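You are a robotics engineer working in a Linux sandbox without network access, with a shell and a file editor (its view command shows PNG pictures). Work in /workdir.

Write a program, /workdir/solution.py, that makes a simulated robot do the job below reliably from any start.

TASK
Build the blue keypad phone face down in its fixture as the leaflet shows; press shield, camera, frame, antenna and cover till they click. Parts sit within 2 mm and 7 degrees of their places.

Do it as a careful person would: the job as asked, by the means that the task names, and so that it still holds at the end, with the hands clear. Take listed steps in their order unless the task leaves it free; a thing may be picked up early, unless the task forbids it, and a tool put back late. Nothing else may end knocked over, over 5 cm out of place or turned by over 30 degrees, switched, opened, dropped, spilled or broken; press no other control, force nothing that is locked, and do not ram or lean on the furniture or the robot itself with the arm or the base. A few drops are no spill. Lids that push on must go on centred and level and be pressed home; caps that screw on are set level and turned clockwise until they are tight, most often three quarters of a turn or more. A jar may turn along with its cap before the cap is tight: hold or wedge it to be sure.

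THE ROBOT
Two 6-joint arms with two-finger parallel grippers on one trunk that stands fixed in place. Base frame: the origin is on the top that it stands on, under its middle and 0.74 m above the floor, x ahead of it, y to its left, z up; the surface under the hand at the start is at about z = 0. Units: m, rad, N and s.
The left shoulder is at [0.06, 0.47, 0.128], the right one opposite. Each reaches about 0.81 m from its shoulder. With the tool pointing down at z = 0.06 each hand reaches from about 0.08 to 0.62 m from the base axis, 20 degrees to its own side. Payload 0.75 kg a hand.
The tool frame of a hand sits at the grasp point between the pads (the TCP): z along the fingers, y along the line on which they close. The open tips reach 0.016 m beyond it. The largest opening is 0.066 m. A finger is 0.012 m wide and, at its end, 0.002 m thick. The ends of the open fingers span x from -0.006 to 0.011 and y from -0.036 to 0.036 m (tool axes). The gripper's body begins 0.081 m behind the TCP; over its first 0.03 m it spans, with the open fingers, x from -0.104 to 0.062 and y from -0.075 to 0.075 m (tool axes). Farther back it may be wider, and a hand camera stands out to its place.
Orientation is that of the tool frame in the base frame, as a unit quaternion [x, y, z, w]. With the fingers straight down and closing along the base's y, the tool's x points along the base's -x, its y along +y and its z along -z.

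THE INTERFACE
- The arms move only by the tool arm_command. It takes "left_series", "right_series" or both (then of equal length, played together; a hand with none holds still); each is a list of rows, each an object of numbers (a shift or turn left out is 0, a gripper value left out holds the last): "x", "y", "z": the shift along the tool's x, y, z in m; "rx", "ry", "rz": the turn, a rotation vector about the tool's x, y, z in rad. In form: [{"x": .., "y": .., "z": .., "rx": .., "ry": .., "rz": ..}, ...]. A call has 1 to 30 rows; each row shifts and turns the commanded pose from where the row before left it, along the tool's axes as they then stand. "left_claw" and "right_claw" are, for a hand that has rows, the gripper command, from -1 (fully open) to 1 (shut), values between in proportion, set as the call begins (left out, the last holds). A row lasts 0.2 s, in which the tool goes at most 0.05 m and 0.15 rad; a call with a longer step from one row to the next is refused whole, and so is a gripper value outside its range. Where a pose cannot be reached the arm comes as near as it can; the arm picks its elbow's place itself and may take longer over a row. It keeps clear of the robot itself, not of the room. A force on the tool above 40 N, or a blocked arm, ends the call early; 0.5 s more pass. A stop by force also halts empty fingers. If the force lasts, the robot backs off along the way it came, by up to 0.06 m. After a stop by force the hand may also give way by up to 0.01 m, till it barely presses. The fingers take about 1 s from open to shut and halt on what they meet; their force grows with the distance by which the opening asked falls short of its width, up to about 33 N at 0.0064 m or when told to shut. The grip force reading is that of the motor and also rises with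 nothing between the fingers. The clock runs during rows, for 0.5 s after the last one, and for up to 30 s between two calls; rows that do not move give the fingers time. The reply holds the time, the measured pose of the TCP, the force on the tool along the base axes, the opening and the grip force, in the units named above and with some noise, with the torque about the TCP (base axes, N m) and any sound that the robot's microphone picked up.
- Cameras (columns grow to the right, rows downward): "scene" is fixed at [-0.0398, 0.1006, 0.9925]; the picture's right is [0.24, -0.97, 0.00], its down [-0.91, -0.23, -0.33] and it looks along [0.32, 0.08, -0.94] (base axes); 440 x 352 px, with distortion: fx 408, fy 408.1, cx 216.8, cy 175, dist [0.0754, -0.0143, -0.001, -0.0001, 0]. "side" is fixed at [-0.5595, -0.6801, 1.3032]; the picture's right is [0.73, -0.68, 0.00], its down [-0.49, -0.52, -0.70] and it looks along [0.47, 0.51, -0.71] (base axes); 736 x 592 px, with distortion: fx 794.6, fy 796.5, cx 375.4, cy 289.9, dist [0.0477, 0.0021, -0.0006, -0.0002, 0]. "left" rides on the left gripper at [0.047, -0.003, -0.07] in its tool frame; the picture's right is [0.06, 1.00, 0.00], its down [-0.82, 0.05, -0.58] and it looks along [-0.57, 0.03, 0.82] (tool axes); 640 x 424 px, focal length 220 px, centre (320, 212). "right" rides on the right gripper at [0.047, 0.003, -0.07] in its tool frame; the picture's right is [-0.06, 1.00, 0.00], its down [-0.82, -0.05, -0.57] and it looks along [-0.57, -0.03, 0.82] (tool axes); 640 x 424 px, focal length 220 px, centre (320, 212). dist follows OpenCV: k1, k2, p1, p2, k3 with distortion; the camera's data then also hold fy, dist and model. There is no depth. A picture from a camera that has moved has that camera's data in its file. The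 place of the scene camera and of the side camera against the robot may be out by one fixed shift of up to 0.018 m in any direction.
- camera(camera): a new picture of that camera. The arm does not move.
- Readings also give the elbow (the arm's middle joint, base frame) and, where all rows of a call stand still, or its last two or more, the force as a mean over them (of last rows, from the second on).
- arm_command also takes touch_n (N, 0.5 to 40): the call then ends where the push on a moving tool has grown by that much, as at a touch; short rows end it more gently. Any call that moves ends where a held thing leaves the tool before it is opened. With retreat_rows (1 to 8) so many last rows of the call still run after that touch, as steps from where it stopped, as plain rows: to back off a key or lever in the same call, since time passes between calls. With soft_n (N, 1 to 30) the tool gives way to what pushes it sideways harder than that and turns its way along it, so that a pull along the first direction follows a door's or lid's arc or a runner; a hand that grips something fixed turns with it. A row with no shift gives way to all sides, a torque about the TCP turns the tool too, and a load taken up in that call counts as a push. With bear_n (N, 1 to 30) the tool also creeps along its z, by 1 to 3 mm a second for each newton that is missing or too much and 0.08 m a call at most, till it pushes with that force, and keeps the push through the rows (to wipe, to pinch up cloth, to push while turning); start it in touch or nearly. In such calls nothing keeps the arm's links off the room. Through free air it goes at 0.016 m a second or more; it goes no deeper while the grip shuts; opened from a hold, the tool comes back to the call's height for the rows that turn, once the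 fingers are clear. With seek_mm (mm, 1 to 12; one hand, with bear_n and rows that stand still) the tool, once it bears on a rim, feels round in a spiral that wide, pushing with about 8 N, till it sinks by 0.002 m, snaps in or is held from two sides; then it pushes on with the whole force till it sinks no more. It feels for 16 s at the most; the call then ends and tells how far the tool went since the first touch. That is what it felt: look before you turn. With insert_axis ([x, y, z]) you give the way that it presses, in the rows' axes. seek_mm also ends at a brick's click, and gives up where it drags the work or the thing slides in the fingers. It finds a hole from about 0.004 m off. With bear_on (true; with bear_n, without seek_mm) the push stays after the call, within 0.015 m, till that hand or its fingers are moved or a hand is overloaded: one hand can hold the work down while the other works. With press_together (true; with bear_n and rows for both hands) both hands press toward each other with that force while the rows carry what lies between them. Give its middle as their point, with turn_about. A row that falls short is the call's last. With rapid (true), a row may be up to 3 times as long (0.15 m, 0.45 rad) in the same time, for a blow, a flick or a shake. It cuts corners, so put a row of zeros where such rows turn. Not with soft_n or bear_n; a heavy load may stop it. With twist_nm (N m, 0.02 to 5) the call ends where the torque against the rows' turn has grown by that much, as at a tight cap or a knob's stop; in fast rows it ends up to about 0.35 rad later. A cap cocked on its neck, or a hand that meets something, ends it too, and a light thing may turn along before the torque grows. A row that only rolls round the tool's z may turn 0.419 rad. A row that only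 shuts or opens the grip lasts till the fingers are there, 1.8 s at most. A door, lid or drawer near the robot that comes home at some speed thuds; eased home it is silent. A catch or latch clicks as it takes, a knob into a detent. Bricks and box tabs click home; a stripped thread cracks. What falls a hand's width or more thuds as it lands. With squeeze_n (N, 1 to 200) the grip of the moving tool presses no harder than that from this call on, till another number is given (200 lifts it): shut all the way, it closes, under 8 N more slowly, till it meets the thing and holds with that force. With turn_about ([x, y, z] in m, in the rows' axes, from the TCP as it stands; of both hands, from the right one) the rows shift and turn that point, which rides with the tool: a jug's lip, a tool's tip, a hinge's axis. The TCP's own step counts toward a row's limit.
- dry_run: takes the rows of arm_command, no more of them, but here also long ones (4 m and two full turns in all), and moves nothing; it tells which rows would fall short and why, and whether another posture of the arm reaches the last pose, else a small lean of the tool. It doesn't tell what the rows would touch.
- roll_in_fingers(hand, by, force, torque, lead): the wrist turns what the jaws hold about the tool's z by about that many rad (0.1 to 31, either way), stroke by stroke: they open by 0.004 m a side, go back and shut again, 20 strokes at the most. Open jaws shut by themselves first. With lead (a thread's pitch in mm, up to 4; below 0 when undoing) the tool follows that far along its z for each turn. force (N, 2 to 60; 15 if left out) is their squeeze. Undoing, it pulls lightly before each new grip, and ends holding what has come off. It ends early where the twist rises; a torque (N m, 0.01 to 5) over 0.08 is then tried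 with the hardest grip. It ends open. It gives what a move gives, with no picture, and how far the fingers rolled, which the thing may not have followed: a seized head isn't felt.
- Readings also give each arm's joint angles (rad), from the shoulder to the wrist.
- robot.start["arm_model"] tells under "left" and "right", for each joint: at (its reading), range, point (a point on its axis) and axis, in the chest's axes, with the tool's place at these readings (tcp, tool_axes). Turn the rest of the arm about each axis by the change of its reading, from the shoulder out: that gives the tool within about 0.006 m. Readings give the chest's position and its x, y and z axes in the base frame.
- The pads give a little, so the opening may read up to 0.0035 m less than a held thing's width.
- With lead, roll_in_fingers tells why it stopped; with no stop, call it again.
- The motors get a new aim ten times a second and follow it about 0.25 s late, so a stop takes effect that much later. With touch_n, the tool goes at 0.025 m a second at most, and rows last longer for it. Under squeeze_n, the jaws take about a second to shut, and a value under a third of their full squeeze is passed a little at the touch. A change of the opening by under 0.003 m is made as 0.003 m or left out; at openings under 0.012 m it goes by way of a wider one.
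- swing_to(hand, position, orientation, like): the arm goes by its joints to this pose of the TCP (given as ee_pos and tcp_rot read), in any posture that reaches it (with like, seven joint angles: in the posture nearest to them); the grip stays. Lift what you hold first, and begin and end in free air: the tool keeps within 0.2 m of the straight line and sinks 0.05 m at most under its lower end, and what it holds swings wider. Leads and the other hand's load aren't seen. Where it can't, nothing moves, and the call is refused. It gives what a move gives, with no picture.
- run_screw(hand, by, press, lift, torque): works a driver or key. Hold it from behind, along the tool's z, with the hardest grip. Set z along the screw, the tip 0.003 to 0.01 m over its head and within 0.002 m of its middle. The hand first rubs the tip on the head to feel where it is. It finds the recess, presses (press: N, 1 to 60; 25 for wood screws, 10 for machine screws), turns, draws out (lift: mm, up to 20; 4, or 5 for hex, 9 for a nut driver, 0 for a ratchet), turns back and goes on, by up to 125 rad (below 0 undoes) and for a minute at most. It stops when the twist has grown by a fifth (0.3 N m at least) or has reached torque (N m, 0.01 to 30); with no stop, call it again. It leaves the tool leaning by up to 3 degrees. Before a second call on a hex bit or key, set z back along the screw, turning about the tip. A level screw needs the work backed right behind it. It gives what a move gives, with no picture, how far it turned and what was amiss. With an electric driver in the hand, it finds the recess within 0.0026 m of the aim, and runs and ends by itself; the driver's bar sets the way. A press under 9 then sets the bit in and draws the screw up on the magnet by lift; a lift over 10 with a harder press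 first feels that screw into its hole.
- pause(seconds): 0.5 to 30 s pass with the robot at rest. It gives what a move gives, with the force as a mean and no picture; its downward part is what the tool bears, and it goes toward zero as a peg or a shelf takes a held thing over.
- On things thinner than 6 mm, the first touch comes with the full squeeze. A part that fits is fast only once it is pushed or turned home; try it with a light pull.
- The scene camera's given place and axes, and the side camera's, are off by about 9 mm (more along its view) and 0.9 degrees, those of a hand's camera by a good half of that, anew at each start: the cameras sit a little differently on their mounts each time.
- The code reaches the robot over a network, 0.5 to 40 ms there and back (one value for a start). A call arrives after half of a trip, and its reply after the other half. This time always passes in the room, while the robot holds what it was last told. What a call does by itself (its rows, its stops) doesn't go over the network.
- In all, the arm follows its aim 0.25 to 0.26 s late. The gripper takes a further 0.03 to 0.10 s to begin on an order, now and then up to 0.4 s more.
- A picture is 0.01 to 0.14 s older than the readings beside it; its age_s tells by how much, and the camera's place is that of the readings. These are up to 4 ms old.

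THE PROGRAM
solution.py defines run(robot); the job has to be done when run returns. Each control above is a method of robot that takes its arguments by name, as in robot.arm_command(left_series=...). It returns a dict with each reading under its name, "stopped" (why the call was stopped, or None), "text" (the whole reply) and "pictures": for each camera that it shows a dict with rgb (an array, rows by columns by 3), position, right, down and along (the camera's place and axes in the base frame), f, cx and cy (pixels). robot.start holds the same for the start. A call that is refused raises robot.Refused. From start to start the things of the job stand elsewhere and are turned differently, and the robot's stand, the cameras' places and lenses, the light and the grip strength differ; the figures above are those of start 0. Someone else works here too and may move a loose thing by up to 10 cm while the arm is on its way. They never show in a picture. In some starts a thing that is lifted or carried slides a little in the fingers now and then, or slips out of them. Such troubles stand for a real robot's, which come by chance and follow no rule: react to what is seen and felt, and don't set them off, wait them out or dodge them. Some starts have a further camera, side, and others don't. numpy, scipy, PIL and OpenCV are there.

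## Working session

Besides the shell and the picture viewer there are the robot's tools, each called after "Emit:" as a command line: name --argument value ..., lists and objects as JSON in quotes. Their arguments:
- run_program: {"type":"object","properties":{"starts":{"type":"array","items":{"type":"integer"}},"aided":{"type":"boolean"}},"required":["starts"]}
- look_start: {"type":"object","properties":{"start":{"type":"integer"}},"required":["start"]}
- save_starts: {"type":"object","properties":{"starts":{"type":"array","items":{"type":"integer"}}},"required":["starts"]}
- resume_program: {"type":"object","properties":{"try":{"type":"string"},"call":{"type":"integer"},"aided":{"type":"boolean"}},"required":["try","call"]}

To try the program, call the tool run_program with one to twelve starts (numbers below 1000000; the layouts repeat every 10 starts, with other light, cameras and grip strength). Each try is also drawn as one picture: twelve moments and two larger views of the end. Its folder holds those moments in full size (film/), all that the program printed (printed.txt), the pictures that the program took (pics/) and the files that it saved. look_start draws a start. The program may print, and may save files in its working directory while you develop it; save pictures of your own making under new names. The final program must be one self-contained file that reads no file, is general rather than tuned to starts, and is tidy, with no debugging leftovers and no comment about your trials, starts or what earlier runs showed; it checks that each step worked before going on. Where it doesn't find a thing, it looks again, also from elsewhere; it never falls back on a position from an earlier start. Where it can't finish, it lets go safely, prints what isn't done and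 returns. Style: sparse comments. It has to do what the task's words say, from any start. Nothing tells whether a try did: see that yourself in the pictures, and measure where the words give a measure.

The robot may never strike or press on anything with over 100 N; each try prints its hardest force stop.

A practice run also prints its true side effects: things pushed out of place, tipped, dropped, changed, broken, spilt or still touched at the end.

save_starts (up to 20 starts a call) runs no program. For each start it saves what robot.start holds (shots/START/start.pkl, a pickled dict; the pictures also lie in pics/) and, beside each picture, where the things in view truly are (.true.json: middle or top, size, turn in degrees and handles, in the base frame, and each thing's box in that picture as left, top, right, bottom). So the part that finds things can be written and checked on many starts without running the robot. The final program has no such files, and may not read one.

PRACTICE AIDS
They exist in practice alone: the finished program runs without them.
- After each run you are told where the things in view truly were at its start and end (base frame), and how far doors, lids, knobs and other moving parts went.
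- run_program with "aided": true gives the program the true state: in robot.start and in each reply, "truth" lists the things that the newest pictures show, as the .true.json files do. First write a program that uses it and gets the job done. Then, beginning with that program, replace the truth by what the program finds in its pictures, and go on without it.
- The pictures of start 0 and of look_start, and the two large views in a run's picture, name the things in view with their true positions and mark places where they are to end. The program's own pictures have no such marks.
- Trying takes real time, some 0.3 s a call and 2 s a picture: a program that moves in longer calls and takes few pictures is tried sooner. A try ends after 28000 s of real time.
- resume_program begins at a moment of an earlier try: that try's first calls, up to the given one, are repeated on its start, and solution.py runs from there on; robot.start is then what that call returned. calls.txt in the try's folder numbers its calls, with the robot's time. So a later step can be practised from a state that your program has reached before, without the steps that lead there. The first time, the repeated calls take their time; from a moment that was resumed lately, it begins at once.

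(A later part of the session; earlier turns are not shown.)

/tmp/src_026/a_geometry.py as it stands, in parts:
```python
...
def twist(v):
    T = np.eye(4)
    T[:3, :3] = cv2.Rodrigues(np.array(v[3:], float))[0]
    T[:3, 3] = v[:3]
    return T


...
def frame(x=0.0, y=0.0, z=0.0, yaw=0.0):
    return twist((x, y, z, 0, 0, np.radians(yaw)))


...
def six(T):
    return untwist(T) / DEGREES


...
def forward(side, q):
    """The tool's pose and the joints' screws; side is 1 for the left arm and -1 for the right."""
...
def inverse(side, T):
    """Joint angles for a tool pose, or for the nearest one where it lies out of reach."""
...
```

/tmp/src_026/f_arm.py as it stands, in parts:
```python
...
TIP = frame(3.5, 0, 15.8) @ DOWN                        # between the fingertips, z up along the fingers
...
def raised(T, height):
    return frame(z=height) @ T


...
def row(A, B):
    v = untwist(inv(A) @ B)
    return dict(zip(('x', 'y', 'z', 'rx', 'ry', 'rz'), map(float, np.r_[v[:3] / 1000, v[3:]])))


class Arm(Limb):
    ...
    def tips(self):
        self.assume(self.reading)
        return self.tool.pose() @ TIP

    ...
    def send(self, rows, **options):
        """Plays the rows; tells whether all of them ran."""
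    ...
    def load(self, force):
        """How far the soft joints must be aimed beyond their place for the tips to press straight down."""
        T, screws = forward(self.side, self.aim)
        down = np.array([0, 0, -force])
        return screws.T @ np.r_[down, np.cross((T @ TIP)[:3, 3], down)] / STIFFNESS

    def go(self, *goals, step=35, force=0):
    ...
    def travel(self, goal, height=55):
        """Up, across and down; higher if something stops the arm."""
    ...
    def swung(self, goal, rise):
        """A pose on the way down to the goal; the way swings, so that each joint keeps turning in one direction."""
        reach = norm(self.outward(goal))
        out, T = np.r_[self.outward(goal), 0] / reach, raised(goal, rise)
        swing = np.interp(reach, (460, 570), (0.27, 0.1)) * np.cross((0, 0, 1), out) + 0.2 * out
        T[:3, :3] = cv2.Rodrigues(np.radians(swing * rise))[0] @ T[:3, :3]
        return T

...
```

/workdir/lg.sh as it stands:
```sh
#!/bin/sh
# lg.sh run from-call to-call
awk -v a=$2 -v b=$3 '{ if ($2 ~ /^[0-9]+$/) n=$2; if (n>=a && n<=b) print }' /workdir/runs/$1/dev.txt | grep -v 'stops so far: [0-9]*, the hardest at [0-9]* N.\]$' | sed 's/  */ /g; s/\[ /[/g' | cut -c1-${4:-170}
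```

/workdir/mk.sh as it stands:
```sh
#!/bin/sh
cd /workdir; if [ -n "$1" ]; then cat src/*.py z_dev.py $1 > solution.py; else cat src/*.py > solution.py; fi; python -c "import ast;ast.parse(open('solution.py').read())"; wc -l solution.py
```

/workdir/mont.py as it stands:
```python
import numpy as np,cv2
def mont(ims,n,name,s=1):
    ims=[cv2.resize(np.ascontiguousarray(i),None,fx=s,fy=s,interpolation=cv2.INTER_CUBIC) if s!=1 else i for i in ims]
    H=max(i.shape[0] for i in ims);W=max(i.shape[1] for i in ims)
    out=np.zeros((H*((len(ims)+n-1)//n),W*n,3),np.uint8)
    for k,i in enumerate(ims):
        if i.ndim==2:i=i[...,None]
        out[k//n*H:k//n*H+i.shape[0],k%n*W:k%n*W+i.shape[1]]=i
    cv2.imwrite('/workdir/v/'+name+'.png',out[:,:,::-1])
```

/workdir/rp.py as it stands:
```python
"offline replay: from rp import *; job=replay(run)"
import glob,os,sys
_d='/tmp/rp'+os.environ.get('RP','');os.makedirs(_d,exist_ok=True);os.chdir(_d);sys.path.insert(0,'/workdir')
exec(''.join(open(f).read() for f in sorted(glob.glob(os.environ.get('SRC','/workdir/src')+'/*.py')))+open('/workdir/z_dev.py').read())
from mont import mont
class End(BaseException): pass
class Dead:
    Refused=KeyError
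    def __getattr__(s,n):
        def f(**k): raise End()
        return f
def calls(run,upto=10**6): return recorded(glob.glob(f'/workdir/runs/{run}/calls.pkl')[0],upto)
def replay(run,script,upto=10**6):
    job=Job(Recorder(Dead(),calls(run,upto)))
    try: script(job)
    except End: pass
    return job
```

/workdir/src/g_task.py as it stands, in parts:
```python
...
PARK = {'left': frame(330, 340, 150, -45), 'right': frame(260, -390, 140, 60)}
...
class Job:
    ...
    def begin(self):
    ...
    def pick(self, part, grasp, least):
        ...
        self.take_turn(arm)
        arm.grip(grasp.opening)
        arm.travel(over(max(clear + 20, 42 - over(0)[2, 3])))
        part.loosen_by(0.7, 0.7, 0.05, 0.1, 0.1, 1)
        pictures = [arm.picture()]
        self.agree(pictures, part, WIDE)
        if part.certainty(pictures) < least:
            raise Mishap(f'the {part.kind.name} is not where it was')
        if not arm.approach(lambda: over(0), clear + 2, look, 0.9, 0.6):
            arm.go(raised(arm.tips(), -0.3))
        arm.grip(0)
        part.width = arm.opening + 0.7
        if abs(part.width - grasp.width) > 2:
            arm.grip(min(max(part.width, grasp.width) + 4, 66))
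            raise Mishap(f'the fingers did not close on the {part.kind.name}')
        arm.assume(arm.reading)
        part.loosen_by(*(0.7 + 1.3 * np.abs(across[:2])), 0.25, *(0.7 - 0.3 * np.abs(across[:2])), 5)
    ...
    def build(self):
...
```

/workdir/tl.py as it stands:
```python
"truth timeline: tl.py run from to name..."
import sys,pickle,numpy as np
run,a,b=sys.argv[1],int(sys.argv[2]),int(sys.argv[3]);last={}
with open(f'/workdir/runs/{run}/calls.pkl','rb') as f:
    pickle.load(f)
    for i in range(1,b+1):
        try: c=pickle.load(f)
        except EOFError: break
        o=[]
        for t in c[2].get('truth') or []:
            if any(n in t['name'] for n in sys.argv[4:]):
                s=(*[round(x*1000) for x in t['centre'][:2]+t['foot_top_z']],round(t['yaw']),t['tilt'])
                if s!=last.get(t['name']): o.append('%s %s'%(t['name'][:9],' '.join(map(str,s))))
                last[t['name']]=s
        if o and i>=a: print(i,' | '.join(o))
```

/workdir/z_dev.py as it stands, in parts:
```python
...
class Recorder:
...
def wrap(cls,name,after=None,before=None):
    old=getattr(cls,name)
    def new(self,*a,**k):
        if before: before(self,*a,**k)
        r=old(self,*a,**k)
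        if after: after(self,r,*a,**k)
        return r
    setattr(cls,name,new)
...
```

```bash
cd /workdir; ./lg.sh 026_start5 127 171 200 | grep -v '  go ' | cut -c1-220 | head -50; python tl.py 026_start5 135 171 microphone earpiece
```

```text
 look 127 l fixt 0.61/390 stands 0.78/86 front 0.75/488 displa 0.65/177 key sh 0.87/730 microp 0.71/17 earpie 0.90/19 shield 0.61/54 inner 0.78/123 ringer 0.87/33 batter 0.76/68 antenn 0.71/41 back c 
 tips->part [-13.8 -2.47 -53.65 -19.56 -2.72 -18.82] seat->part [-0.15 0.18 -0.11 -1.4 0.27 0.59] open 57.1 F [2.8 -5. 0. ] true [0.23 -2.08 0.05] -89.0 0
 look 127 l fixt 0.61/376 stands 0.82/89 front 0.75/487 displa 0.67/175 key sh 0.87/720 microp 0.70/17 earpie 0.91/17 shield 0.59/56 inner 0.77/113 ringer 0.86/30 batter 0.78/71 antenn 0.73/39 back c 
 tips->part [-13.79 -2.47 -53.63 -18.57 -3.07 -18.73] seat->part [-0.11 0.2 -0.07 -0.32 0.11 0.61] open 57.1 F [2.8 -5. 0. ] true [0.23 -2.1 0.06] -89.0 0
 certainty 0.62
INSTALL 127 t=186 ['microphone']
 choose left [2.2 0. 1.8 0. 0. 0. ] 12.0 22.0 5.5
PICK 127 t=186 ['left', 'microphone']
 grip 128 22.0 ->22.3 0.0
 go 129 t=191 True [312.79 -10.32 42. ] [-1.2 -1.6 -3.01 -0.37 0.77 -0.07]
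 look 130 l stands 0.73/195 microp 0.70/38 earpie 0.69/60 shield 0.71/82 camera 0.86/27 motor 0.86/28 ringer 0.91/160 antenn 0.86/105
 tips->part [-0.45 1.53 -25.94 0.21 -0.82 0.18] seat->part [240.04 2.19 3.53 0.06 -0.02 -3.25] open 22.3 F [-1.8 4.6 1.2] true [-0.76 -1.78 0.01] -93.0 0
 certainty 0.48
 go 131 t=194 True [312.64 -10.42 26.8 ] [2.8 1.03 2.39 0.1 -0.33 -0.32]
 go 132 t=195 True [312.64 -10.42 21.8 ] [-0.91 1.4 0.1 0.12 -0.04 0.02]
 look 133 l stands 0.76/254 microp 0.68/48 earpie 0.70/75 shield 0.70/102 camera 0.86/29 ringer 0.86/187 antenn 0.61/25
 tips->part [-1.57 -1.63 -9.04 -0.95 -1.44 -0.17] seat->part [240.07 2.22 3.53 0.06 -0.02 -3.38] open 22.3 F [2. -2.7 -0.8] true [-0.75 -1.77 -0. ] -93.0 0
 go 134 t=197 True [312.63 -10.43 14.8 ] [0.25 0.85 1.22 -0.08 -0.18 0.17]
 go 135 t=200 True [312.63 -10.43 26.81] [2.05 -1.27 3.59 0.03 -0.15 -0.17]
 go 136 t=201 True [312.63 -10.43 21.81] [-1.17 -0.03 -3.23 0.14 -0.09 0.43]
 look 137 l stands 0.78/256 microp 0.71/49 earpie 0.72/76 shield 0.73/113 camera 0.78/29 ringer 0.87/188 antenn 0.59/15
 tips->part [-0.61 -0.24 -5.67 -0.99 -1.48 -0.35] seat->part [240.1 2.21 3.53 0.05 -0.02 -3.32] open 22.3 F [3.6 -7.9 -0.5] true [-0.74 -1.74 0.01] -93.0 0
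 go 138 t=204 True [312.62 -10.46 26.8 ] [-1.04 0.49 -0.38 -0.26 0.36 -0.25]
 go 139 t=205 True [312.62 -10.46 21.8 ] [-0.18 -0.28 -0.87 -0.06 -0.15 0.18]
 look 140 l stands 0.78/255 microp 0.65/44 earpie 0.72/74 shield 0.69/89 camera 0.86/28 ringer 0.86/189 antenn 0.63/13
 tips->part [-1.85 0.34 -8.03 -0.76 -1.38 -0.29] seat->part [240.11 2.2 3.52 0.05 -0.02 -3.45] open 22.3 F [5.1 -9.4 -0.5] true [-0.73 -1.74 0.02] -93.0 0
 go 141 t=206 True [312.61 -10.46 14.78] [-0.01 -0.09 0.19 -0.04 0.01 -0.27]
 settle 141 True 3 [-0.01 -0.09 0.19 -0.04 0.01 -0.27] F [4.2 -8.7 -0.8] sag [-1.26 -14.1 17.28 12.87 -13.14 -4.38]
 grip 142 0 ->11.3 12.6
 look 143 l stands 0.78/249 microp 0.56/32 earpie 0.72/80 shield 0.79/72 camera 0.87/31 ringer 0.85/209
 tips->part [-1.69 -0.01 -2.47 -0.16 0.25 -0.01] seat->part [239.95 2. 3.51 0.06 -0.01 -3.69] open 11.3 F [3.35 -6.64 -0.42] true [-0.53 -1.9 0.04] -93.0 0
 go 144 t=209 True [312.44 -9.78 35.43] [0.15 0.01 -0.78 -0.11 0.07 -0.02]
PLACE 144 t=209 ['left', 'microphone']
 ! 145 stopped in row 4 (left hand): the held thing left the tool; the commanded pose is now the measured one ['stopped in row 4 (left hand): the held thing left the tool; the commanded pose is now th
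# the microphone slipped out of the fingers
SEEK 145 t=211 ['microphone']
 go 146 t=213 True [318.2 -23.84 53.09] [-2.26 -2.99 -3.12 -0.46 0.18 -0.21]
 grip 147 66 ->66.0 0.1
 sightings 148 0.08(369 -76 7 -93) 0.05(369 -74 7 -68) 0.05(368 -74 7 -29) 0.05(309 -103 7 -93) true (array([316., 24., 6.]), -54.0, 90)
 go 149 t=219 True [290.58 52.04 53.09] [-3.68 0.96 -6.72 -0.2 0.59 -0.23]
 sightings 150 0.08(316 40 7 -93) 0.07(313 -8 32 -93) 0.06(253 43 7 -93) 0.05(368 -73 7 -93) true (array([316., 24., 6.]), -54.0, 90)
 go 151 t=224 True [330. 340. 150.] [1. -2.74 1.46 -1.09 -1.02 0.18]
 go 152 t=227 True [339.5 -85.91 55.95] [5.42 4.55 -3.8 0.25 0.3 0.43]
 sightings 153 0.11(313 -8 32 -93) 0.10(314 22 7 -42) 0.09(314 22 7 -68) 0.07(318 25 7 -55) true (array([316., 24., 6.]), -54.0, 90)
 go 154 t=232 True [260. -390. 140.] [2.92 4.2 -1.06 0.21 -0.9 0. ]
 go 155 t=235 True [329.05 -9.7 53.09] [-5.55 0.93 -0.63 0.35 0.48 0.04]
 sightings 156 0.08(429 -30 7 -93) 0.06(313 -8 32 -93) 0.05(309 -103 7 -93) 0.03(370 33 7 -3) true (array([316., 24., 6.]), -54.0, 90)
 go 157 t=239 True [248.61 -2.66 53.09] [0.82 -0.28 -3.54 0.63 -0.4 0.12]
 sightings 158 0.08(368 -25 7 -3) 0.08(368 -25 7 177) 0.07(303 -43 7 -93) 0.07(368 -24 7 -29) true (array([316., 24., 6.]), -54.0, 90)
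 go 159 t=243 True [391.09 -15.13 55.95] [2.89 -0.71 7.2 -0.26 0.07 0.42]
144 microphon 312 -10 32 36 -93 0
145 microphon 316 24 6 13 -54 90
```

```bash
cd /workdir; ./lg.sh 026_start14 297 345 200 | cut -c1-200 | grep -v 'tips->' | head -70; python tl.py 026_start14 330 345 'shield can'
```

```text
 look 297 l fixt 0.75/271 stands 0.61/148 front 0.84/299 key sh 0.91/32 main b 0.73/799 antenn 0.86/41 back c 0.71/14
 look 297 l fixt 0.75/271 stands 0.62/146 front 0.82/311 key sh 0.92/35 main b 0.72/775 antenn 0.86/39 back c 0.77/13
 certainty 0.53
INSTALL 297 t=418 ['shield']
 choose right [0. 0. 0.9 0. 0. 180. ] 30.0 40.0 None
PICK 297 t=418 ['right', 'shield']
 go 298 t=421 True [330. 340. 150.] [2.13 -2.45 2.13 -0.51 -0.88 0.05]
 grip 299 40.0 ->40.3 0.1
 go 300 t=424 True [298.62 -131.19 42. ] [0.66 2.55 -2.81 0.25 0.09 -0. ]
 look 301 r fixt 0.60/160 stands 0.56/208 front 0.81/60 main b 0.62/128 shield 0.63/106 camera 0.71/87 torch 0.91/52 batter 0.69/188
 certainty 0.44
 go 302 t=427 True [298.5 -131.35 26.02] [-0.35 -0.96 -0.34 -0.29 0.05 -0.23]
 go 303 t=428 True [298.5 -131.35 21.02] [0.84 1.02 -0.11 0.05 0.07 0.22]
 look 304 r fixt 0.55/175 stands 0.48/252 front 0.67/53 main b 0.56/124 shield 0.65/126 camera 0.69/107 torch 0.90/67 batter 0.62/109
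 go 305 t=430 True [298.56 -131.25 13.91] [-0.1 -0.87 -0.59 0.07 0.18 -0.08]
 settle 305 True 1 [-0.1 -0.87 -0.59 0.07 0.18 -0.08] F [3.9 4. -1.2] sag [3.43 1.73 -4.43 1.74 3.36 4.64]
 grip 306 0 ->29.4 13.1
 look 307 r fixt 0.56/141 stands 0.48/266 front 0.66/56 main b 0.53/116 shield 0.67/104 camera 0.75/112 torch 0.89/71 batter 0.66/109
 go 308 t=433 True [299.03 -131.03 34.04] [-0.98 0.67 -0.75 0.31 0.34 -0.08]
PLACE 308 t=433 ['right', 'shield']
 go 309 t=435 True [223.78 -58.5 34.27] [-0.81 4.85 -2.71 0.42 0.77 -0.08]
 look 310 r fixt 0.76/33 stands 0.79/182 shield 0.75/108 motor 0.92/20 ringer 0.92/51
 go 311 t=437 True [223.84 -58.41 24.26] [-0.17 -2.6 2.09 -0.4 -0.02 0.31]
 go 312 t=438 True [223.84 -58.41 19.26] [-0.14 -0.64 1.3 0.12 0.03 -0.22]
 look 313 r fixt 0.81/45 stands 0.75/118 front 0.67/8 shield 0.70/108 ringer 0.96/11
 go 314 t=440 True [223.85 -58.34 14.23] [0.78 -0.23 -0.57 -0.18 -0.1 0.02]
 settle 314 True 1 [0.78 -0.23 -0.57 -0.18 -0.1 0.02] F [2.1 5.6 -1.1] sag [3.21 1.26 1.54 6.09 -7.57 3.71]
 release [211.1 -84.3 -3.79 0.17 0.19 8.09] F [2.1 5.6 -1.1]
 grip 315 32.699999999999996 ->32.2 0.0
 go 316 t=442 True [224. -57.78 35.44] [1.82 -0.38 0.18 -0.4 -0.11 -0.17]
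 choose left [0. 0. 0.9 0. 0. 0. ] 30.0 40.0 1.0
PICK 316 t=442 ['left', 'shield']
 go 317 t=446 True [260. -390. 140.] [4.1 3.38 0.26 0.36 -1.29 0.44]
 grip 318 40.0 ->40.3 0.1
 go 319 t=451 True [223.83 -57.67 42. ] [-3.88 3.35 -5.33 0.51 0.88 -0.3 ]
 look 320 l stands 0.75/195 shield 0.74/98 camera 0.82/22 ringer 0.85/90 antenn 0.77/24
 certainty 0.42
 go 321 t=454 True [223.64 -57.18 26.25] [1.94 1.77 -1.64 0.25 0.25 0.19]
 go 322 t=455 True [223.64 -57.18 21.25] [1.8 -0.61 0.44 0.23 -0.36 -0.34]
 look 323 l stands 0.64/202 shield 0.65/115 camera 0.84/17 ringer 0.85/89
 go 324 t=457 True [223.72 -57.25 26.15] [-0.47 -0.4 -0.22 -0.04 0.17 0.01]
 go 325 t=458 True [223.72 -57.25 21.15] [-0.39 0.39 0.55 -0.12 -0.02 -0.03]
 look 326 l stands 0.63/193 shield 0.62/111 camera 0.81/19 ringer 0.84/70
 go 327 t=460 True [223.76 -57.28 13.97] [0.45 0.86 0.83 0.16 -0.07 -0.02]
 go 328 t=463 True [223.76 -57.28 26.08] [1.42 -0.16 0.86 0.04 -0.25 0.07]
 go 329 t=464 True [223.76 -57.28 21.08] [0.03 -0.01 -0.83 0.07 0.12 0.03]
 look 330 l stands 0.66/199 shield 0.69/107 camera 0.82/19 ringer 0.85/71
 go 331 t=466 True [223.81 -57.29 13.91] [-0.22 0.24 1.1 0.05 0.16 0. ]
 go 332 t=469 True [223.81 -57.29 26.02] [0.25 -1.23 1.47 0.17 0.04 0.1 ]
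 go 333 t=470 True [223.81 -57.29 21.02] [0.25 0.52 -0.8 -0.07 0.02 0.05]
 look 334 l stands 0.65/200 shield 0.69/115 camera 0.77/19 ringer 0.86/75
 go 335 t=471 True [223.85 -57.29 13.88] [-0.84 0.36 1.11 -0.21 0.09 0.03]
 go 336 t=474 True [223.85 -57.29 25.99] [0.01 0.58 -0.49 0.17 0.03 -0.19]
 go 337 t=476 True [223.85 -57.29 20.99] [0.39 -0.41 -0.03 -0.31 0.11 -0.08]
 look 338 l stands 0.66/194 shield 0.66/116 camera 0.82/16 ringer 0.87/78
 go 339 t=477 True [223.86 -57.31 13.83] [-0.41 1.9 1.54 -0.02 -0.2 0.13]
 settle 339 True 5 [-0.41 1.9 1.54 -0.02 -0.2 0.13] F [2.8 -8.8 -1. ] sag [-6.35 -25.31 28.92 18.75 -17.49 -7.35]
 grip 340 0 ->29.4 11.4
 look 341 l stands 0.59/201 shield 0.66/88 ringer 0.87/51
 ! 342 stopped in row 3 (left hand): the held thing left the tool; the commanded pose is now the measured one ['stopped in row 3 (left hand): the held thing left the tool; the commanded pose is now th
# the shield slipped out of the fingers
SEEK 342 t=480 ['shield']
 go 343 t=484 True [330. 340. 150.] [-3.99 -8.8 -0.88 -1.89 -1.47 0.28]
 go 344 t=487 True [230.01 -45.18 72.39] [0.32 2.39 -1.66 -0.34 0.52 -0.29]
 grip 345 66 ->66.1 0.0
340 shield ca 229 -56 13 16 -82 0
```

```bash
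cd /workdir; cat > t55.py <<'E'
from rp import *
run=sys.argv[1];rec=[]
def after(arm,r,*g,**k):
    q=inverse(arm.side,arm.reading);c=inverse(arm.side,arm.command)
    rec.append(dict(n=arm.robot.n,arm=arm.name,aim=arm.aim.copy(),q=q,c=c,trend=arm.trend.copy(),sag=arm.sag.copy(),off=six(inv(g[-1])@arm.tips()),goal=g[-1],inside=getattr(arm,'inside',0),force=k.get('force',0),ok=r,F=arm.force))
wrap(Arm,'go',after);wrap(Arm,'approach',lambda a,*x:setattr(a,'inside',0),lambda a,*x:setattr(a,'inside',1))
replay(run,lambda job:(job.begin(),job.build()))
pickle.dump(rec,open('/workdir/j_%s.pkl'%run,'wb'))
E
for p in "1 14 5" "2 10 13"; do set -- $p; (for s in $2 $3; do SRC=/tmp/src_026 RP=$1 OMP_NUM_THREADS=1 python -W ignore t55.py 026_start$s 2>&1 | tail -n 1; done) & done; wait
python - <<'E'
import pickle,numpy as np
np.set_printoptions(precision=1,suppress=True,linewidth=200)
R=pickle.load(open('/workdir/j_026_start14.pkl','rb'));p=None
for r in R:
    if 319<=r['n']<=339: print(r['n'],'daim',(r['aim']-p['aim'])*1e3,'dq',(r['q']-p['q'])*1e3,'c-q',(r['c']-r['q'])*1e3,'err',(r['q']-r['aim'])*1e3)
    p=r
E
```

```text
the shield slipped out of the fingers: looking for it
rp.Trouble: the microphone was not found lying right way up
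319 daim [  894.3  1246.5 -1355.5   -21.4   107.9   575.9] dq [  888.6  1254.8 -1345.5   -54.6   117.1   580.3] c-q [ 1.8  3.7 -5.3 22.2  2.3 -8.9] err [ -2.7   1.8  14.7 -11.3  -2.7  -6.4]
321 daim [ 16.3  37.8 -15.7 -42.4   7.   14. ] dq [ 18.1  52.5 -55.9 -36.   22.4  23. ] c-q [ -6.7 -40.8  27.5  21.4 -11.6 -14.6] err [ -0.9  16.5 -25.5  -4.9  12.6   2.6]
322 daim [ -6.7  -8.5  31.9  17.1 -35.4  -8. ] dq [ -3.  -24.2  54.5  19.  -52.7 -13.3] c-q [ -9.5 -38.6  18.4  23.9  -5.7 -11.7] err [ 2.8  0.8 -2.9 -3.  -4.7 -2.7]
324 daim [  7.    9.8 -34.6 -17.9  36.8   8.4] dq [  4.7   9.9 -32.6 -14.5  44.5  11.7] c-q [ -9.4 -39.3  18.7  23.   -9.7 -12.8] err [ 0.4  0.9 -0.9  0.3  3.   0.6]
325 daim [ -6.7  -8.6  32.2  17.1 -35.5  -8. ] dq [ -8.8 -11.6  35.1  19.  -38.7 -11.1] c-q [ -7.7 -37.1  16.6  20.8  -9.3 -10.3] err [-1.6 -2.1  2.   2.2 -0.1 -2.4]
327 daim [ -9.8  -9.6  42.2  25.  -48.5 -14.3] dq [ -8.6  -7.3  36.9  20.1 -47.2 -12.3] c-q [ -7.6 -37.8  20.3  23.8 -10.7 -10.4] err [-0.4  0.2 -3.3 -2.6  1.3 -0.4]
328 daim [ 16.3  18.9 -75.2 -41.7  84.4  21.2] dq [ 17.4  20.4 -78.  -39.2  83.   23.3] c-q [ -8.7 -39.3  23.1  21.2  -9.3 -12.6] err [ 0.7  1.7 -6.1  0.  -0.1  1.8]
329 daim [ -6.7  -8.7  32.3  17.1 -35.7  -8.1] dq [ -6.9  -7.7  36.1  15.6 -34.2  -8.5] c-q [ -9.2 -41.8  24.7  22.7 -10.7 -13.7] err [ 0.6  2.7 -2.3 -1.5  1.4  1.3]
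331 daim [ -9.7 -10.2  42.5  25.5 -49.5 -14. ] dq [-10.3 -12.2  39.7  25.7 -43.9 -15. ] c-q [ -9.1 -42.   29.3  23.7 -17.3 -13.7] err [-0.   0.7 -5.1 -1.3  7.   0.3]
332 daim [ 16.3  19.  -75.2 -41.8  84.5  21.3] dq [ 19.8  18.1 -74.5 -43.6  82.5  26.4] c-q [-12.6 -41.2  28.6  25.4 -15.4 -18.8] err [ 3.5 -0.1 -4.4 -3.   5.   5.4]
333 daim [ -6.7  -8.7  32.4  17.1 -35.6  -8. ] dq [-11.6  -5.9  34.4  21.2 -40.4 -14.1] c-q [-10.9 -43.8  30.6  23.9 -15.  -17.6] err [-1.4  2.7 -2.4  1.2  0.1 -0.7]
335 daim [ -9.8 -11.2  44.8  24.7 -49.8 -14.1] dq [-10.6 -16.4  48.1  27.  -46.2 -15.8] c-q [ -9.  -40.8  29.2  20.8 -18.6 -15.3] err [-2.2 -2.5  0.9  3.4  3.7 -2.4]
336 daim [ 16.3  18.9 -75.1 -41.8  84.4  21.4] dq [ 18.6  22.4 -76.2 -48.3  80.1  20.8] c-q [-11.3 -44.3  30.3  27.2 -14.3 -14.8] err [ 0.1  1.  -0.2 -3.  -0.6 -2.9]
337 daim [ -6.7  -8.5  32.1  17.1 -35.4  -8.1] dq [ -7.9  -5.   24.   25.2 -28.4  -8.6] c-q [-10.1 -48.6  38.6  21.7 -20.8 -11.7] err [-1.1  4.5 -8.3  5.2  6.4 -3.4]
339 daim [ -9.2  -9.2  41.   23.9 -47.7 -11.6] dq [-11.9 -19.   54.1  19.7 -57.  -10. ] c-q [ -6.5 -42.4  32.2  21.8 -16.6 -10.5] err [-3.9 -5.4  4.8  1.  -2.9 -1.9]
```

```bash
cd /workdir; cat > t56.py <<'E'
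import pickle,glob,sys
exec(''.join(open(f).read() for f in sorted(glob.glob('/workdir/src/*.py'))))
np.set_printoptions(precision=1,suppress=True,linewidth=200)
for run in('14','10','5'):
    R=pickle.load(open('/workdir/j_026_start%s.pkl'%run,'rb'));G=[];cur=[]
    for r in R:
        if r['inside']: cur.append(r)
        elif cur: G.append(cur);cur=[]
    k=0
    for g in G:
        if len(g)>=11 and k<2:
            k+=1;s=1 if g[0]['arm']=='left' else -1;print(run,g[0]['arm'],g[0]['q'],'reach',norm(g[0]['goal'][:2,3]-(60,470*s)).round())
            for r in g:
                d=(forward(s,r['c'])[0]@TIP)[:3,3]-(forward(s,r['q'])[0]@TIP)[:3,3]
                print('  ',r['n'],'z %.0f'%r['goal'][2,3],'c-q',(r['c']-r['q'])*1e3,d,'off',r['off'][:3],r['trend'])
E
python t56.py
```

```text
14 left [ 1.3  0.8  0.9 -0.   1.4  1.5] reach 553.0
   122 z 29 c-q [ -6.3 -31.    5.6  21.3  -4.6 -11. ] [-0.3 -2.7 15.5] off [ 0.4  0.2 -2. ] [-1. -1.  1.  1. -1. -1.]
   123 z 24 c-q [ -3.2 -32.7  10.6  16.6  -4.9  -7.2] [-1.2 -2.  15.1] off [ 0.9 -0.9  0.3] [-1. -1.  1.  1. -1. -1.]
   125 z 16 c-q [ -6.6 -36.9  16.8  21.4  -7.6  -9.1] [-0.4 -1.3 15.7] off [-0.6 -1.  -0.5] [-1. -1.  1.  1. -1. -1.]
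   126 z 29 c-q [ -3.6 -28.5   2.8  14.2  -2.1  -6.8] [-0.3 -2.6 15. ] off [-0.7  0.7  0.1] [-1. -1.  1.  1. -1. -1.]
   127 z 24 c-q [ -8.3 -24.4  -3.   21.6   2.3 -11.9] [ 0.8 -2.5 14.5] off [-1.1  0.1  0.6] [-1. -1.  1.  1. -1. -1.]
   129 z 16 c-q [ -5.1 -29.6  16.8  17.8 -10.8  -5.9] [-0.5 -1.2 11.7] off [ 1.  -1.8  3. ] [-1. -1.  1.  1. -1. -1.]
   130 z 29 c-q [ -8.1 -38.2  20.7  21.7  -9.8  -8.9] [ 0.1 -0.5 15.2] off [ 0.2 -2.1 -0.5] [-1. -1.  1.  1. -1. -1.]
   131 z 24 c-q [ -5.7 -38.9  24.   16.6 -16.9  -4.9] [ 0.  -1.2 14.6] off [ 0.5 -1.1  2.5] [-1. -1.  1.  1. -1. -1.]
   133 z 29 c-q [ -9.2 -37.3  14.6  20.7  -5.4 -10.9] [ 0.9 -0.7 16.4] off [-1.  -0.7 -1.4] [-1. -1.  1.  1. -1. -1.]
   134 z 24 c-q [ -5.9 -32.8   7.8  18.6  -3.2  -8.1] [-0.1 -2.  16. ] off [1.1 1.  0.3] [-1. -1.  1.  1. -1. -1.]
   136 z 16 c-q [ -3.3 -34.3  14.6  15.5  -9.4  -5.2] [-0.8 -2.1 14.9] off [ 1.1 -0.   1.2] [-1. -1.  1.  1. -1. -1.]
   137 z 29 c-q [ -6.2 -37.1  18.7  20.5 -10.2 -10.6] [-0.6 -1.1 15.1] off [ 0.6 -0.6  0.9] [-1. -1.  1.  1. -1. -1.]
   138 z 24 c-q [ -8.4 -45.   36.2  25.1 -22.6 -15.1] [-0.7 -0.1 14.4] off [ 0.  -1.2  0.9] [-1. -1.  1.  1. -1. -1.]
   140 z 16 c-q [ -4.6 -39.2  19.4  17.9  -9.6  -3.9] [-0.8 -1.3 16.2] off [ 0.5  0.2 -0.8] [-1. -1.  1.  1. -1. -1.]
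14 right [ 1.   0.5  1.5  0.1  1.2 -0.7] reach 454.0
   163 z 27 c-q [  2.9 -16.7  12.7   0.7  -5.5   4.8] [-2.  -0.5  4.3] off [2.5 1.1 0.8] [ 1. -1.  1. -1. -1.  1.]
   164 z 22 c-q [  5.6 -16.4   7.4  -5.2  -0.4  11.9] [-1.8  0.1  5.5] off [-0.3  0.4 -1.2] [ 1. -1.  1. -1. -1.  1.]
   166 z 15 c-q [  6.8 -17.5  10.9  -3.   -4.6   6.6] [-2.7  0.5  5.1] off [-0.4 -0.8  0.2] [ 1. -1.  1. -1. -1.  1.]
   167 z 27 c-q [  4.  -14.4   5.   -3.1   0.9   7.8] [-1.3  0.2  5.2] off [-0.2  0.5  0. ] [ 1. -1.  1. -1. -1.  1.]
   168 z 22 c-q [  3.9 -17.5   8.5  -1.4  -0.6   6.5] [-1.8 -0.1  5.7] off [ 0.2 -0.5 -0.4] [ 1. -1.  1. -1. -1.  1.]
   170 z 15 c-q [  5.4 -14.9   7.1   0.9  -2.2   6.3] [-2.5  1.   4.9] off [-1.  -0.7  0.7] [ 1. -1.  1. -1. -1.  1.]
   171 z 27 c-q [  1.7 -20.5  14.5   2.8  -3.5   5.5] [-2.3 -1.1  5.5] off [ 1.  -0.6  0.2] [ 1. -1.  1. -1. -1.  1.]
   172 z 22 c-q [  6.3 -19.2  17.3  -1.2 -10.7   9.4] [-3.2 -0.1  4.1] off [-1.  -0.8  1.4] [ 1. -1.  1. -1. -1.  1.]
   174 z 15 c-q [  7.2 -20.5  18.   -0.5  -5.3   7.5] [-4.3 -0.9  4.5] off [ 0.5 -1.3 -0.2] [ 1. -1.  1. -1. -1.  1.]
   175 z 27 c-q [  7.9 -15.9   8.4  -1.1  -2.   12.6] [-3.4  1.   5. ] off [-1.3 -0.3 -0.6] [ 1. -1.  1. -1. -1.  1.]
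   176 z 22 c-q [  7.1 -16.5   9.7  -0.4  -0.3  13. ] [-3.6  0.3  5. ] off [ 0.6 -0.3 -0. ] [ 1. -1.  1. -1. -1.  1.]
   178 z 15 c-q [  5.4 -16.9   8.6   0.5  -0.2   4.6] [-2.8  0.3  5.4] off [ 0.1  0.7 -0.5] [ 1. -1.  1. -1. -1.  1.]
10 left [ 1.3  0.5  1.5 -0.   1.3 -0.2] reach 463.0
   154 z 27 c-q [ -4.2 -20.7  -3.7  10.5   1.2  -7.4] [ 0.5 -2.8 10.4] off [-1.1  0.1 -1.9] [-1. -1.  1.  1. -1. -1.]
   155 z 22 c-q [ -3.2 -19.5  -2.6  13.7  -1.6  -5.5] [-0.5 -3.3  9.5] off [-0.5  1.1  0.7] [-1. -1.  1.  1. -1. -1.]
   157 z 15 c-q [ -1.9 -17.2  -1.1  11.2  -4.1  -8.2] [-0.4 -3.3  8.2] off [0.1 0.3 1.6] [-1. -1.  1.  1. -1. -1.]
   158 z 27 c-q [ -3.6 -20.4  -2.5  11.5  -1.2  -7.2] [ 0.1 -3.   9.9] off [ 0.1 -0.4 -0.2] [-1. -1.  1.  1. -1. -1.]
   159 z 22 c-q [ -5.1 -18.8  -5.   13.2  -1.4  -7.8] [ 0.7 -3.7  9.8] off [-0.6 -0.6  0.1] [-1. -1.  1.  1. -1. -1.]
   161 z 15 c-q [ -6.2 -14.8  -7.4  15.7   1.4 -11. ] [ 0.8 -3.7  8.8] off [ 0.1 -0.1  1.2] [-1. -1.  1.  1. -1. -1.]
   162 z 27 c-q [ -5.5 -17.7  -3.2   9.5  -0.2  -7.8] [ 1.3 -2.4  8.9] off [ 1.  -0.8  1. ] [-1. -1.  1.  1. -1. -1.]
   163 z 22 c-q [ -5.2 -18.8  -2.9  12.8  -3.1  -7.7] [ 0.7 -3.4  9.3] off [-0.7  0.6 -0.3] [-1. -1.  1.  1. -1. -1.]
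   165 z 15 c-q [ -1.8 -22.6   2.2   8.5  -2.7  -5.4] [-0.2 -2.4  9.8] off [ 1.   1.2 -0.5] [-1. -1.  1.  1. -1. -1.]
   166 z 27 c-q [ -5.3 -17.1  -8.9  11.8   2.1  -6.1] [ 1.1 -3.9 10.1] off [-0.7 -0.4 -1. ] [-1. -1.  1.  1. -1. -1.]
   167 z 22 c-q [ -8.6 -13.6 -16.3  13.4   8.2  -8.4] [ 2.5 -4.5 10.6] off [-0.5 -1.4 -0.5] [-1. -1.  1.  1. -1. -1.]
   169 z 15 c-q [ -3.9 -16.5  -8.7  12.    0.2  -5.9] [ 0.8 -4.7  9.9] off [-0.1  1.7  0.6] [-1. -1.  1.  1. -1. -1.]
   170 z 27 c-q [ -5.1 -16.9  -6.   10.8   1.9  -5. ] [ 0.9 -2.9  9.3] off [1.1 1.3 1.2] [-1. -1.  1.  1. -1. -1.]
   171 z 22 c-q [ -5.6 -17.3  -5.8  11.6   2.3  -5.1] [ 1.  -2.9  9.5] off [ 0.3  0.1 -0. ] [-1. -1.  1.  1. -1. -1.]
   173 z 15 c-q [ -4.  -17.2  -5.1   8.8  -1.   -2.4] [ 1.1 -3.6  9.2] off [-0.4  0.1  0.2] [-1. -1.  1.  1. -1. -1.]
10 right [ 1.1  0.4  1.6  0.   1.1 -0.5] reach 419.0
   391 z 29 c-q [  4.3 -10.9   2.1   1.4   8.1   5.4] [-2.5 -0.4  4.2] off [ 3.  -0.1 -0.1] [ 1. -1.  1. -1. -1.  1.]
   392 z 24 c-q [  5.  -11.2   5.5   1.    0.3   5.1] [-2.5  0.1  3.3] off [-0.2  0.   0.8] [ 1. -1.  1. -1. -1.  1.]
   394 z 16 c-q [  8.4 -11.    7.2  -2.9  -1.1   8.1] [-3.2  0.1  2.8] off [-0.  -0.8  0.7] [ 1. -1.  1. -1. -1.  1.]
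   395 z 29 c-q [ 6.5 -8.6 -1.4 -1.   8.7 11.1] [-2.6  0.6  4.1] off [-0.5 -0.1 -0.6] [ 1. -1.  1. -1. -1.  1.]
   396 z 24 c-q [  5.6 -14.3   5.   -1.8   2.   10.4] [-2.2  0.2  4.8] off [ 0.4  0.4 -0.8] [ 1. -1.  1. -1. -1.  1.]
   398 z 16 c-q [  5.1 -15.3   8.1   2.9   3.1   3.2] [-3.2 -0.7  4.3] off [ 1.  -1.   0.2] [ 1. -1.  1. -1. -1.  1.]
   399 z 29 c-q [  6.9 -11.1   3.3  -0.1   2.5   8.1] [-2.9  0.6  3.9] off [-0.5 -0.6  0.8] [ 1. -1.  1. -1. -1.  1.]
   400 z 24 c-q [  6.  -15.1   9.9  -0.4  -3.2   3.2] [-2.8 -0.2  3.8] off [0.8 0.1 0.1] [ 1. -1.  1. -1. -1.  1.]
   402 z 16 c-q [  5.7 -14.4   4.7   0.8   1.8   6.2] [-2.5  0.6  4.8] off [-0.6  0.2 -1. ] [ 1. -1.  1. -1. -1.  1.]
   403 z 29 c-q [  6.5 -11.2   1.4  -2.7   4.9   9. ] [-2.3  0.5  4.4] off [-0.5  0.5 -0.6] [ 1. -1.  1. -1. -1.  1.]
   404 z 24 c-q [  4.9 -14.8   9.    2.   -3.2   4.8] [-2.7  0.1  3.9] off [ 0.4 -0.3  0.4] [ 1. -1.  1. -1. -1.  1.]
   406 z 16 c-q [  4.6 -16.4  14.    1.5  -6.1   3.6] [-2.8 -0.9  3.3] off [ 1.1 -0.2  0.7] [ 1. -1.  1. -1. -1.  1.]Traceback (most recent call last):
  File "/workdir/t56.py", line 5, in <module>
    R=pickle.load(open('/workdir/j_026_start%s.pkl'%run,'rb'));G=[];cur=[]
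                  ~~~~^^^^^^^^^^^^^^^^^^^^^^^^^^^^^^^^^^^^^^^
FileNotFoundError: [Errno 2] No such file or directory: '/workdir/j_026_start5.pkl'
```

```bash
cd /workdir; cat > t57.py <<'E'
from rp import *
np.set_printoptions(precision=1)
run='026_start14';C=list(calls(run,345));R=pickle.load(open('/workdir/j_%s.pkl'%run,'rb'))
for r in R:
    if 121<=r['n']<=140 or 321<=r['n']<=339:
        rep=C[r['n']][2];q=np.array(rep['left_joint angles'])[[0,1,3,4,5,6]]
        print(r['n'],'z%.0f'%r['goal'][2,3],'c-qread',(r['c']-q)*1e3,'ik-read',(r['q']-q)*1e3,rep['left_tcp_rot'],'F',r['F'],len(C[r['n']][1]['left_series']),rep['time'])
print(C[125][2]['text'])
v=np.array([np.array(c[2]['left_joint angles'])[[0,1,3,5]] for c in C[1:] if 'left_joint angles' in c[2]])
for j in range(4):
    P=np.arange(1.2,6,.0005)/1e3;u=np.unique(v[:,j]);a=np.abs(np.exp(2j*np.pi*u[None]/P[:,None]).mean(1));print(j,len(u),P[a.argmax()]*1e3,a.max())
E
python -W ignore t57.py
```

```text
122 z29 c-qread [ -5.6 -32.2   9.2  19.3  -7.   -8.8] ik-read [ 0.7 -1.2  3.6 -2.  -2.4  2.2] [-0.091, 0.996, 0.014, 0.021] F [ 3.  -9.8 -0.2] 9 181.7
123 z24 c-qread [ -2.8 -35.6  14.3  15.9  -7.5  -6.8] ik-read [ 0.4 -2.9  3.7 -0.7 -2.6  0.3] [-0.091, 0.996, 0.002, 0.008] F [ 2.9 -9.7 -0.4] 3 182.9
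125 z16 c-qread [ -6.4 -37.1  18.6  19.5  -9.7  -6.9] ik-read [ 0.2 -0.2  1.8 -2.  -2.1  2.2] [-0.09, 0.996, -0.007, 0.001] F [ 2.7 -9.4 -1.4] 5 184.6
126 z29 c-qread [ -3.1 -30.5   5.9  13.2  -2.2  -4.1] ik-read [ 0.5 -2.   3.1 -1.  -0.2  2.7] [-0.09, 0.996, 0.011, 0.016] F [ 2.9 -9.5 -1.1] 13 187.8
127 z24 c-qread [ -7.7 -25.3  -1.7  20.6   0.8 -11.3] ik-read [ 0.6 -0.9  1.3 -1.  -1.5  0.6] [-0.09, 0.996, 0.003, 0.014] F [  2.  -10.1  -0.8] 3 188.9
129 z16 c-qread [ -5.2 -31.6  18.4  16.7 -11.5  -5.3] ik-read [-0.1 -2.   1.6 -1.  -0.7  0.6] [-0.09, 0.996, -0.009, -0.002] F [ 1.5 -8.1 -0.5] 5 190.6
130 z29 c-qread [ -8.9 -41.9  26.6  21.4 -12.9  -9.5] ik-read [-0.8 -3.7  6.  -0.3 -3.1 -0.6] [-0.089, 0.996, 0.012, 0.018] F [  3.1 -10.3  -0.4] 13 193.8
131 z24 c-qread [ -5.4 -39.7  24.5  16.9 -15.3  -3.8] ik-read [ 0.4 -0.8  0.5  0.3  1.6  1.2] [-0.09, 0.996, 0.002, 0.008] F [  2.6 -10.5  -0.4] 3 194.9
133 z29 c-qread [ -9.7 -40.2  18.1  21.2  -8.  -11.4] ik-read [-0.5 -2.9  3.5  0.5 -2.7 -0.5] [-0.091, 0.996, 0.01, 0.019] F [ 2.6 -9.9  0.3] 10 197.7
134 z24 c-qread [ -6.1 -34.1   9.7  18.1  -3.   -7.9] ik-read [-0.2 -1.3  1.9 -0.5  0.1  0.2] [-0.091, 0.996, 0.004, 0.009] F [ 3.6 -9.3 -0.1] 3 198.8
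136 z16 c-qread [ -2.2 -34.2  14.7  14.6  -9.4  -3.7] ik-read [ 1.1  0.1  0.1 -0.9  0.   1.5] [-0.091, 0.996, -0.007, -0.003] F [ 2.3 -9.8 -0.5] 5 200.6
137 z29 c-qread [ -5.9 -38.4  21.7  20.3 -10.8 -10. ] ik-read [ 0.3 -1.2  2.9 -0.3 -0.6  0.6] [-0.091, 0.996, 0.012, 0.018] F [  2.9 -10.1  -0.8] 13 203.7
138 z24 c-qread [ -7.4 -47.8  40.8  22.9 -27.  -13. ] ik-read [ 1.  -2.8  4.7 -2.2 -4.3  2.1] [-0.091, 0.996, 0.006, 0.012] F [  1.4 -10.2   0.7] 3 204.9
140 z16 c-qread [ -5.1 -40.3  22.3  16.4 -11.   -1.4] ik-read [-0.5 -1.1  2.9 -1.5 -1.3  2.5] [-0.088, 0.996, -0.01, -0.003] F [ 2.9 -9.5  0.3] 5 206.7
321 z26 c-qread [ -6.  -43.1  30.5  22.8 -13.6 -14.2] ik-read [ 0.6 -2.3  2.9  1.4 -1.9  0.4] [0.644, 0.765, 0.019, 0.006] F [ 2.6 -9.2  0. ] 10 453.5
322 z21 c-qread [ -8.9 -41.   19.9  23.3  -7.4 -10.5] ik-read [ 0.6 -2.5  1.5 -0.7 -1.6  1.2] [0.647, 0.762, 0.005, 0.01] F [  2.4 -10.   -0.3] 3 454.6
324 z26 c-qread [ -9.1 -40.9  21.6  23.8 -10.8 -13.9] ik-read [ 0.3 -1.6  2.9  0.8 -1.1 -1.1] [0.645, 0.764, 0.017, 0.005] F [  2.2 -10.6  -0.7] 10 457.3
325 z21 c-qread [ -7.3 -38.3  19.6  21.6 -11.1 -10.5] ik-read [ 0.5 -1.2  3.   0.8 -1.8 -0.2] [0.645, 0.764, 0.005, 0.006] F [ 2.2 -9.7 -0.9] 3 458.4
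327 z14 c-qread [ -7.7 -39.2  23.2  25.8 -13.6  -9.9] ik-read [-0.1 -1.5  2.9  2.  -2.9  0.6] [0.645, 0.764, -0.008, 0.008] F [  2.4 -10.3  -1.3] 4 459.9
328 z26 c-qread [ -8.4 -40.3  27.   22.  -11.2 -13.7] ik-read [ 0.3 -1.1  3.9  0.8 -1.9 -1.1] [0.645, 0.764, 0.015, 0.008] F [  2.3 -10.4  -1.3] 13 463.0
329 z21 c-qread [ -8.8 -42.5  25.8  23.1 -11.8 -14.3] ik-read [ 0.4 -0.7  1.1  0.4 -1.1 -0.6] [0.645, 0.764, 0.007, 0.006] F [  2.9 -10.4  -0.8] 3 464.2
331 z14 c-qread [-10.  -43.9  32.2  25.9 -19.4 -13.3] ik-read [-0.8 -1.9  2.8  2.2 -2.   0.4] [0.645, 0.764, -0.008, 0.006] F [ 2.2 -9.1 -0.2] 4 465.6
332 z26 c-qread [-13.7 -43.   30.   26.  -14.9 -19. ] ik-read [-1.  -1.8  1.3  0.6  0.5 -0.2] [0.645, 0.764, 0.017, 0.007] F [ 2.8 -9.6 -0.9] 13 468.8
333 z21 c-qread [-10.5 -47.5  36.3  24.8 -17.9 -17.8] ik-read [ 0.4 -3.7  5.7  0.8 -3.  -0.3] [0.645, 0.764, 0.005, 0.006] F [ 2.4 -9.4 -0.6] 3 469.9
335 z14 c-qread [ -9.3 -41.9  32.9  20.5 -20.8 -15.4] ik-read [-0.3 -1.1  3.7 -0.2 -2.2 -0. ] [0.645, 0.764, -0.01, 0.005] F [ 2.6 -9.1 -0.2] 4 471.4
336 z26 c-qread [-11.9 -47.   34.8  27.7 -16.4 -13. ] ik-read [-0.7 -2.7  4.5  0.5 -2.1  1.8] [0.647, 0.762, 0.017, 0.007] F [  2.  -10.1  -0.5] 13 474.5
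337 z21 c-qread [ -9.7 -48.4  39.1  20.5 -20.2  -9.5] ik-read [ 0.4  0.2  0.5 -1.2  0.5  2.2] [0.646, 0.763, 0.004, 0.004] F [  2.  -10.3   0.2] 3 475.6
339 z14 c-qread [ -6.  -45.1  37.7  21.2 -21.   -8.3] ik-read [ 0.5 -2.8  5.6 -0.5 -4.4  2.2] [0.644, 0.765, -0.01, 0.008] F [ 2.8 -8.8 -1. ] 4 477.1
time: 184.6
left_ee_pos: [0.2267, -0.0628, 0.0283]
left_tcp_rot: [-0.09, 0.996, -0.007, 0.001]
left_force: [2.7, -9.4, -1.4]
left_ft_torque: [0.08, -0.04, 0.06]
left_gripper_width: 0.0661
left_gripper_force: 0.0
left_joint angles: [1.267, 0.827, 0.0, 0.941, 0.003, 1.36, 1.445]
left_elbow: [0.1381, 0.2211, 0.287]
right_ee_pos: [0.2672, -0.384, 0.1544]
right_tcp_rot: [-0.513, 0.858, 0.026, 0.018]
right_force: [2.3, 0.5, 0.7]
right_ft_torque: [0.0, -0.05, -0.03]
right_gripper_width: 0.0574
right_gripper_force: 0.0
right_joint angles: [0.342, -0.435, 0.0, 2.246, 0.059, 1.306, -0.75]
right_elbow: [-0.008, -0.4939, 0.4252]
left joints allow a turn about the tool's z of: [4.363, -1.571]
chest position: [0.0, -0.0, 0.128]
chest axes: [[1.0, 0.0, 0.0], [0.0, 1.0, 0.0], [0.0, 0.0, 1.0]]
0 101 1.7454999999999399 0.6244058936252624
1 124 1.7454999999999399 0.5160689755776775
2 139 1.7454999999999399 0.5455266407366911
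3 130 1.7454999999999399 0.5192262441399158
```

```bash
cd /workdir; cat > x4.py <<'E'
def run(robot):
    R=Recorder(robot);job=Job(R);a=job.left;out=[]
    job.right.travel(PARK['right'],200)
    def rec(tag): out.append((tag,a.command.copy(),a.reading.copy(),a.force.copy()))
    for name,P in(('far',frame(230,-55,60,-90)),('mid',frame(310,170,60,-90))):
        a.travel(P)
        for k in range(10):
            a.go(raised(P,16),a.swung(P,16),a.swung(P,10),step=3);rec(name+'A');a.go(a.swung(P,5),step=3);rec(name+'B');a.go(P,step=2.6);rec(name+'C')
        for tag,v in(('x',(.4,0,0,0,0,0)),('y',(0,.4,0,0,0,0)),('z',(0,0,.4,0,0,0)),('ry',(0,0,0,0,.002,0))):
            for k in range(30):
                T=a.command@twist(np.array(v)*(30 if k==0 else 1));r=row(a.command,T);a.command=T;a.send([r,{},{}]);rec(name+tag)
        for k in range(8): a.send([{},{},{}]);rec(name+'still')
        a.aim=inverse(1,a.reading)
    pickle.dump(out,open('x4.pkl','wb'))
E
./mk.sh x4.py
```

```text
1516 solution.py
```

Emit:
run_program --starts '[14]' --aided true

```text
start 14: the program ran to its end; ended at 404 s after 319 calls; force stops 0; side effects: none; picture: runs/027_start14/film.png
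truly, at the start (base frame, m): front shell middle [0.231, 0.371, 0.018], turned -83.0 degrees; green main board middle [0.315, 0.379, 0.015], turned -87.0 degrees; display module middle [0.227, -0.057, 0.015], turned -82.0 degrees; key sheet middle [0.235, -0.149, 0.016], turned -88.0 degrees; earpiece middle [0.293, -0.037, 0.015], turned -85.0 degrees; microphone middle [0.297, -0.081, 0.015], turned -85.0 degrees; ringer speaker middle [0.353, -0.035, 0.016], turned -85.0 degrees; vibration motor middle [0.359, -0.091, 0.016], turned -85.0 degrees; torch lamp middle [0.363, -0.141, 0.016], turned -85.0 degrees; white battery middle [0.431, -0.117, 0.016], turned -82.0 degrees; shield can middle [0.302, -0.13, 0.015], turned -81.0 degrees; camera module middle [0.306, -0.178, 0.018], turned -85.0 degrees; inner frame middle [0.398, 0.387, 0.011], turned -84.0 degrees; antenna block middle [0.423, -0.029, 0.016], turned -88.0 degrees; back cover middle [0.482, 0.395, 0.011], turned -86.0 degrees; parts board middle [0.333, -0.099, 0.007], turned -85.0 degrees
truly, at the end (base frame, m): front shell middle [0.231, 0.371, 0.018], turned -83.0 degrees; green main board middle [0.315, 0.379, 0.015], turned -87.0 degrees; display module middle [0.227, -0.057, 0.015], turned -82.0 degrees; key sheet middle [0.235, -0.149, 0.016], turned -88.0 degrees; earpiece middle [0.293, -0.037, 0.015], turned -85.0 degrees; microphone middle [0.297, -0.081, 0.015], turned -85.0 degrees; ringer speaker middle [0.353, -0.035, 0.016], turned -85.0 degrees; vibration motor middle [0.359, -0.091, 0.016], turned -85.0 degrees; torch lamp middle [0.363, -0.141, 0.016], turned -85.0 degrees; white battery middle [0.431, -0.117, 0.016], turned -82.0 degrees; shield can middle [0.302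, -0.13, 0.015], turned -81.0 degrees; camera module middle [0.306, -0.178, 0.018], turned -85.0 degrees; inner frame middle [0.398, 0.387, 0.011], turned -84.0 degrees; antenna block middle [0.423, -0.029, 0.016], turned -88.0 degrees; back cover middle [0.482, 0.395, 0.011], turned -86.0 degrees; brown mailer left wall top middle [0.308, -0.387, 0.002], turned to 0.0 degrees (shut 90.0, open 0.0)
truly, parts that move: brown mailer left wall top turns from 90 (shut) to 0 (open) degrees: 0 at the start, 0 to 0 on the way, 0 at the end
```

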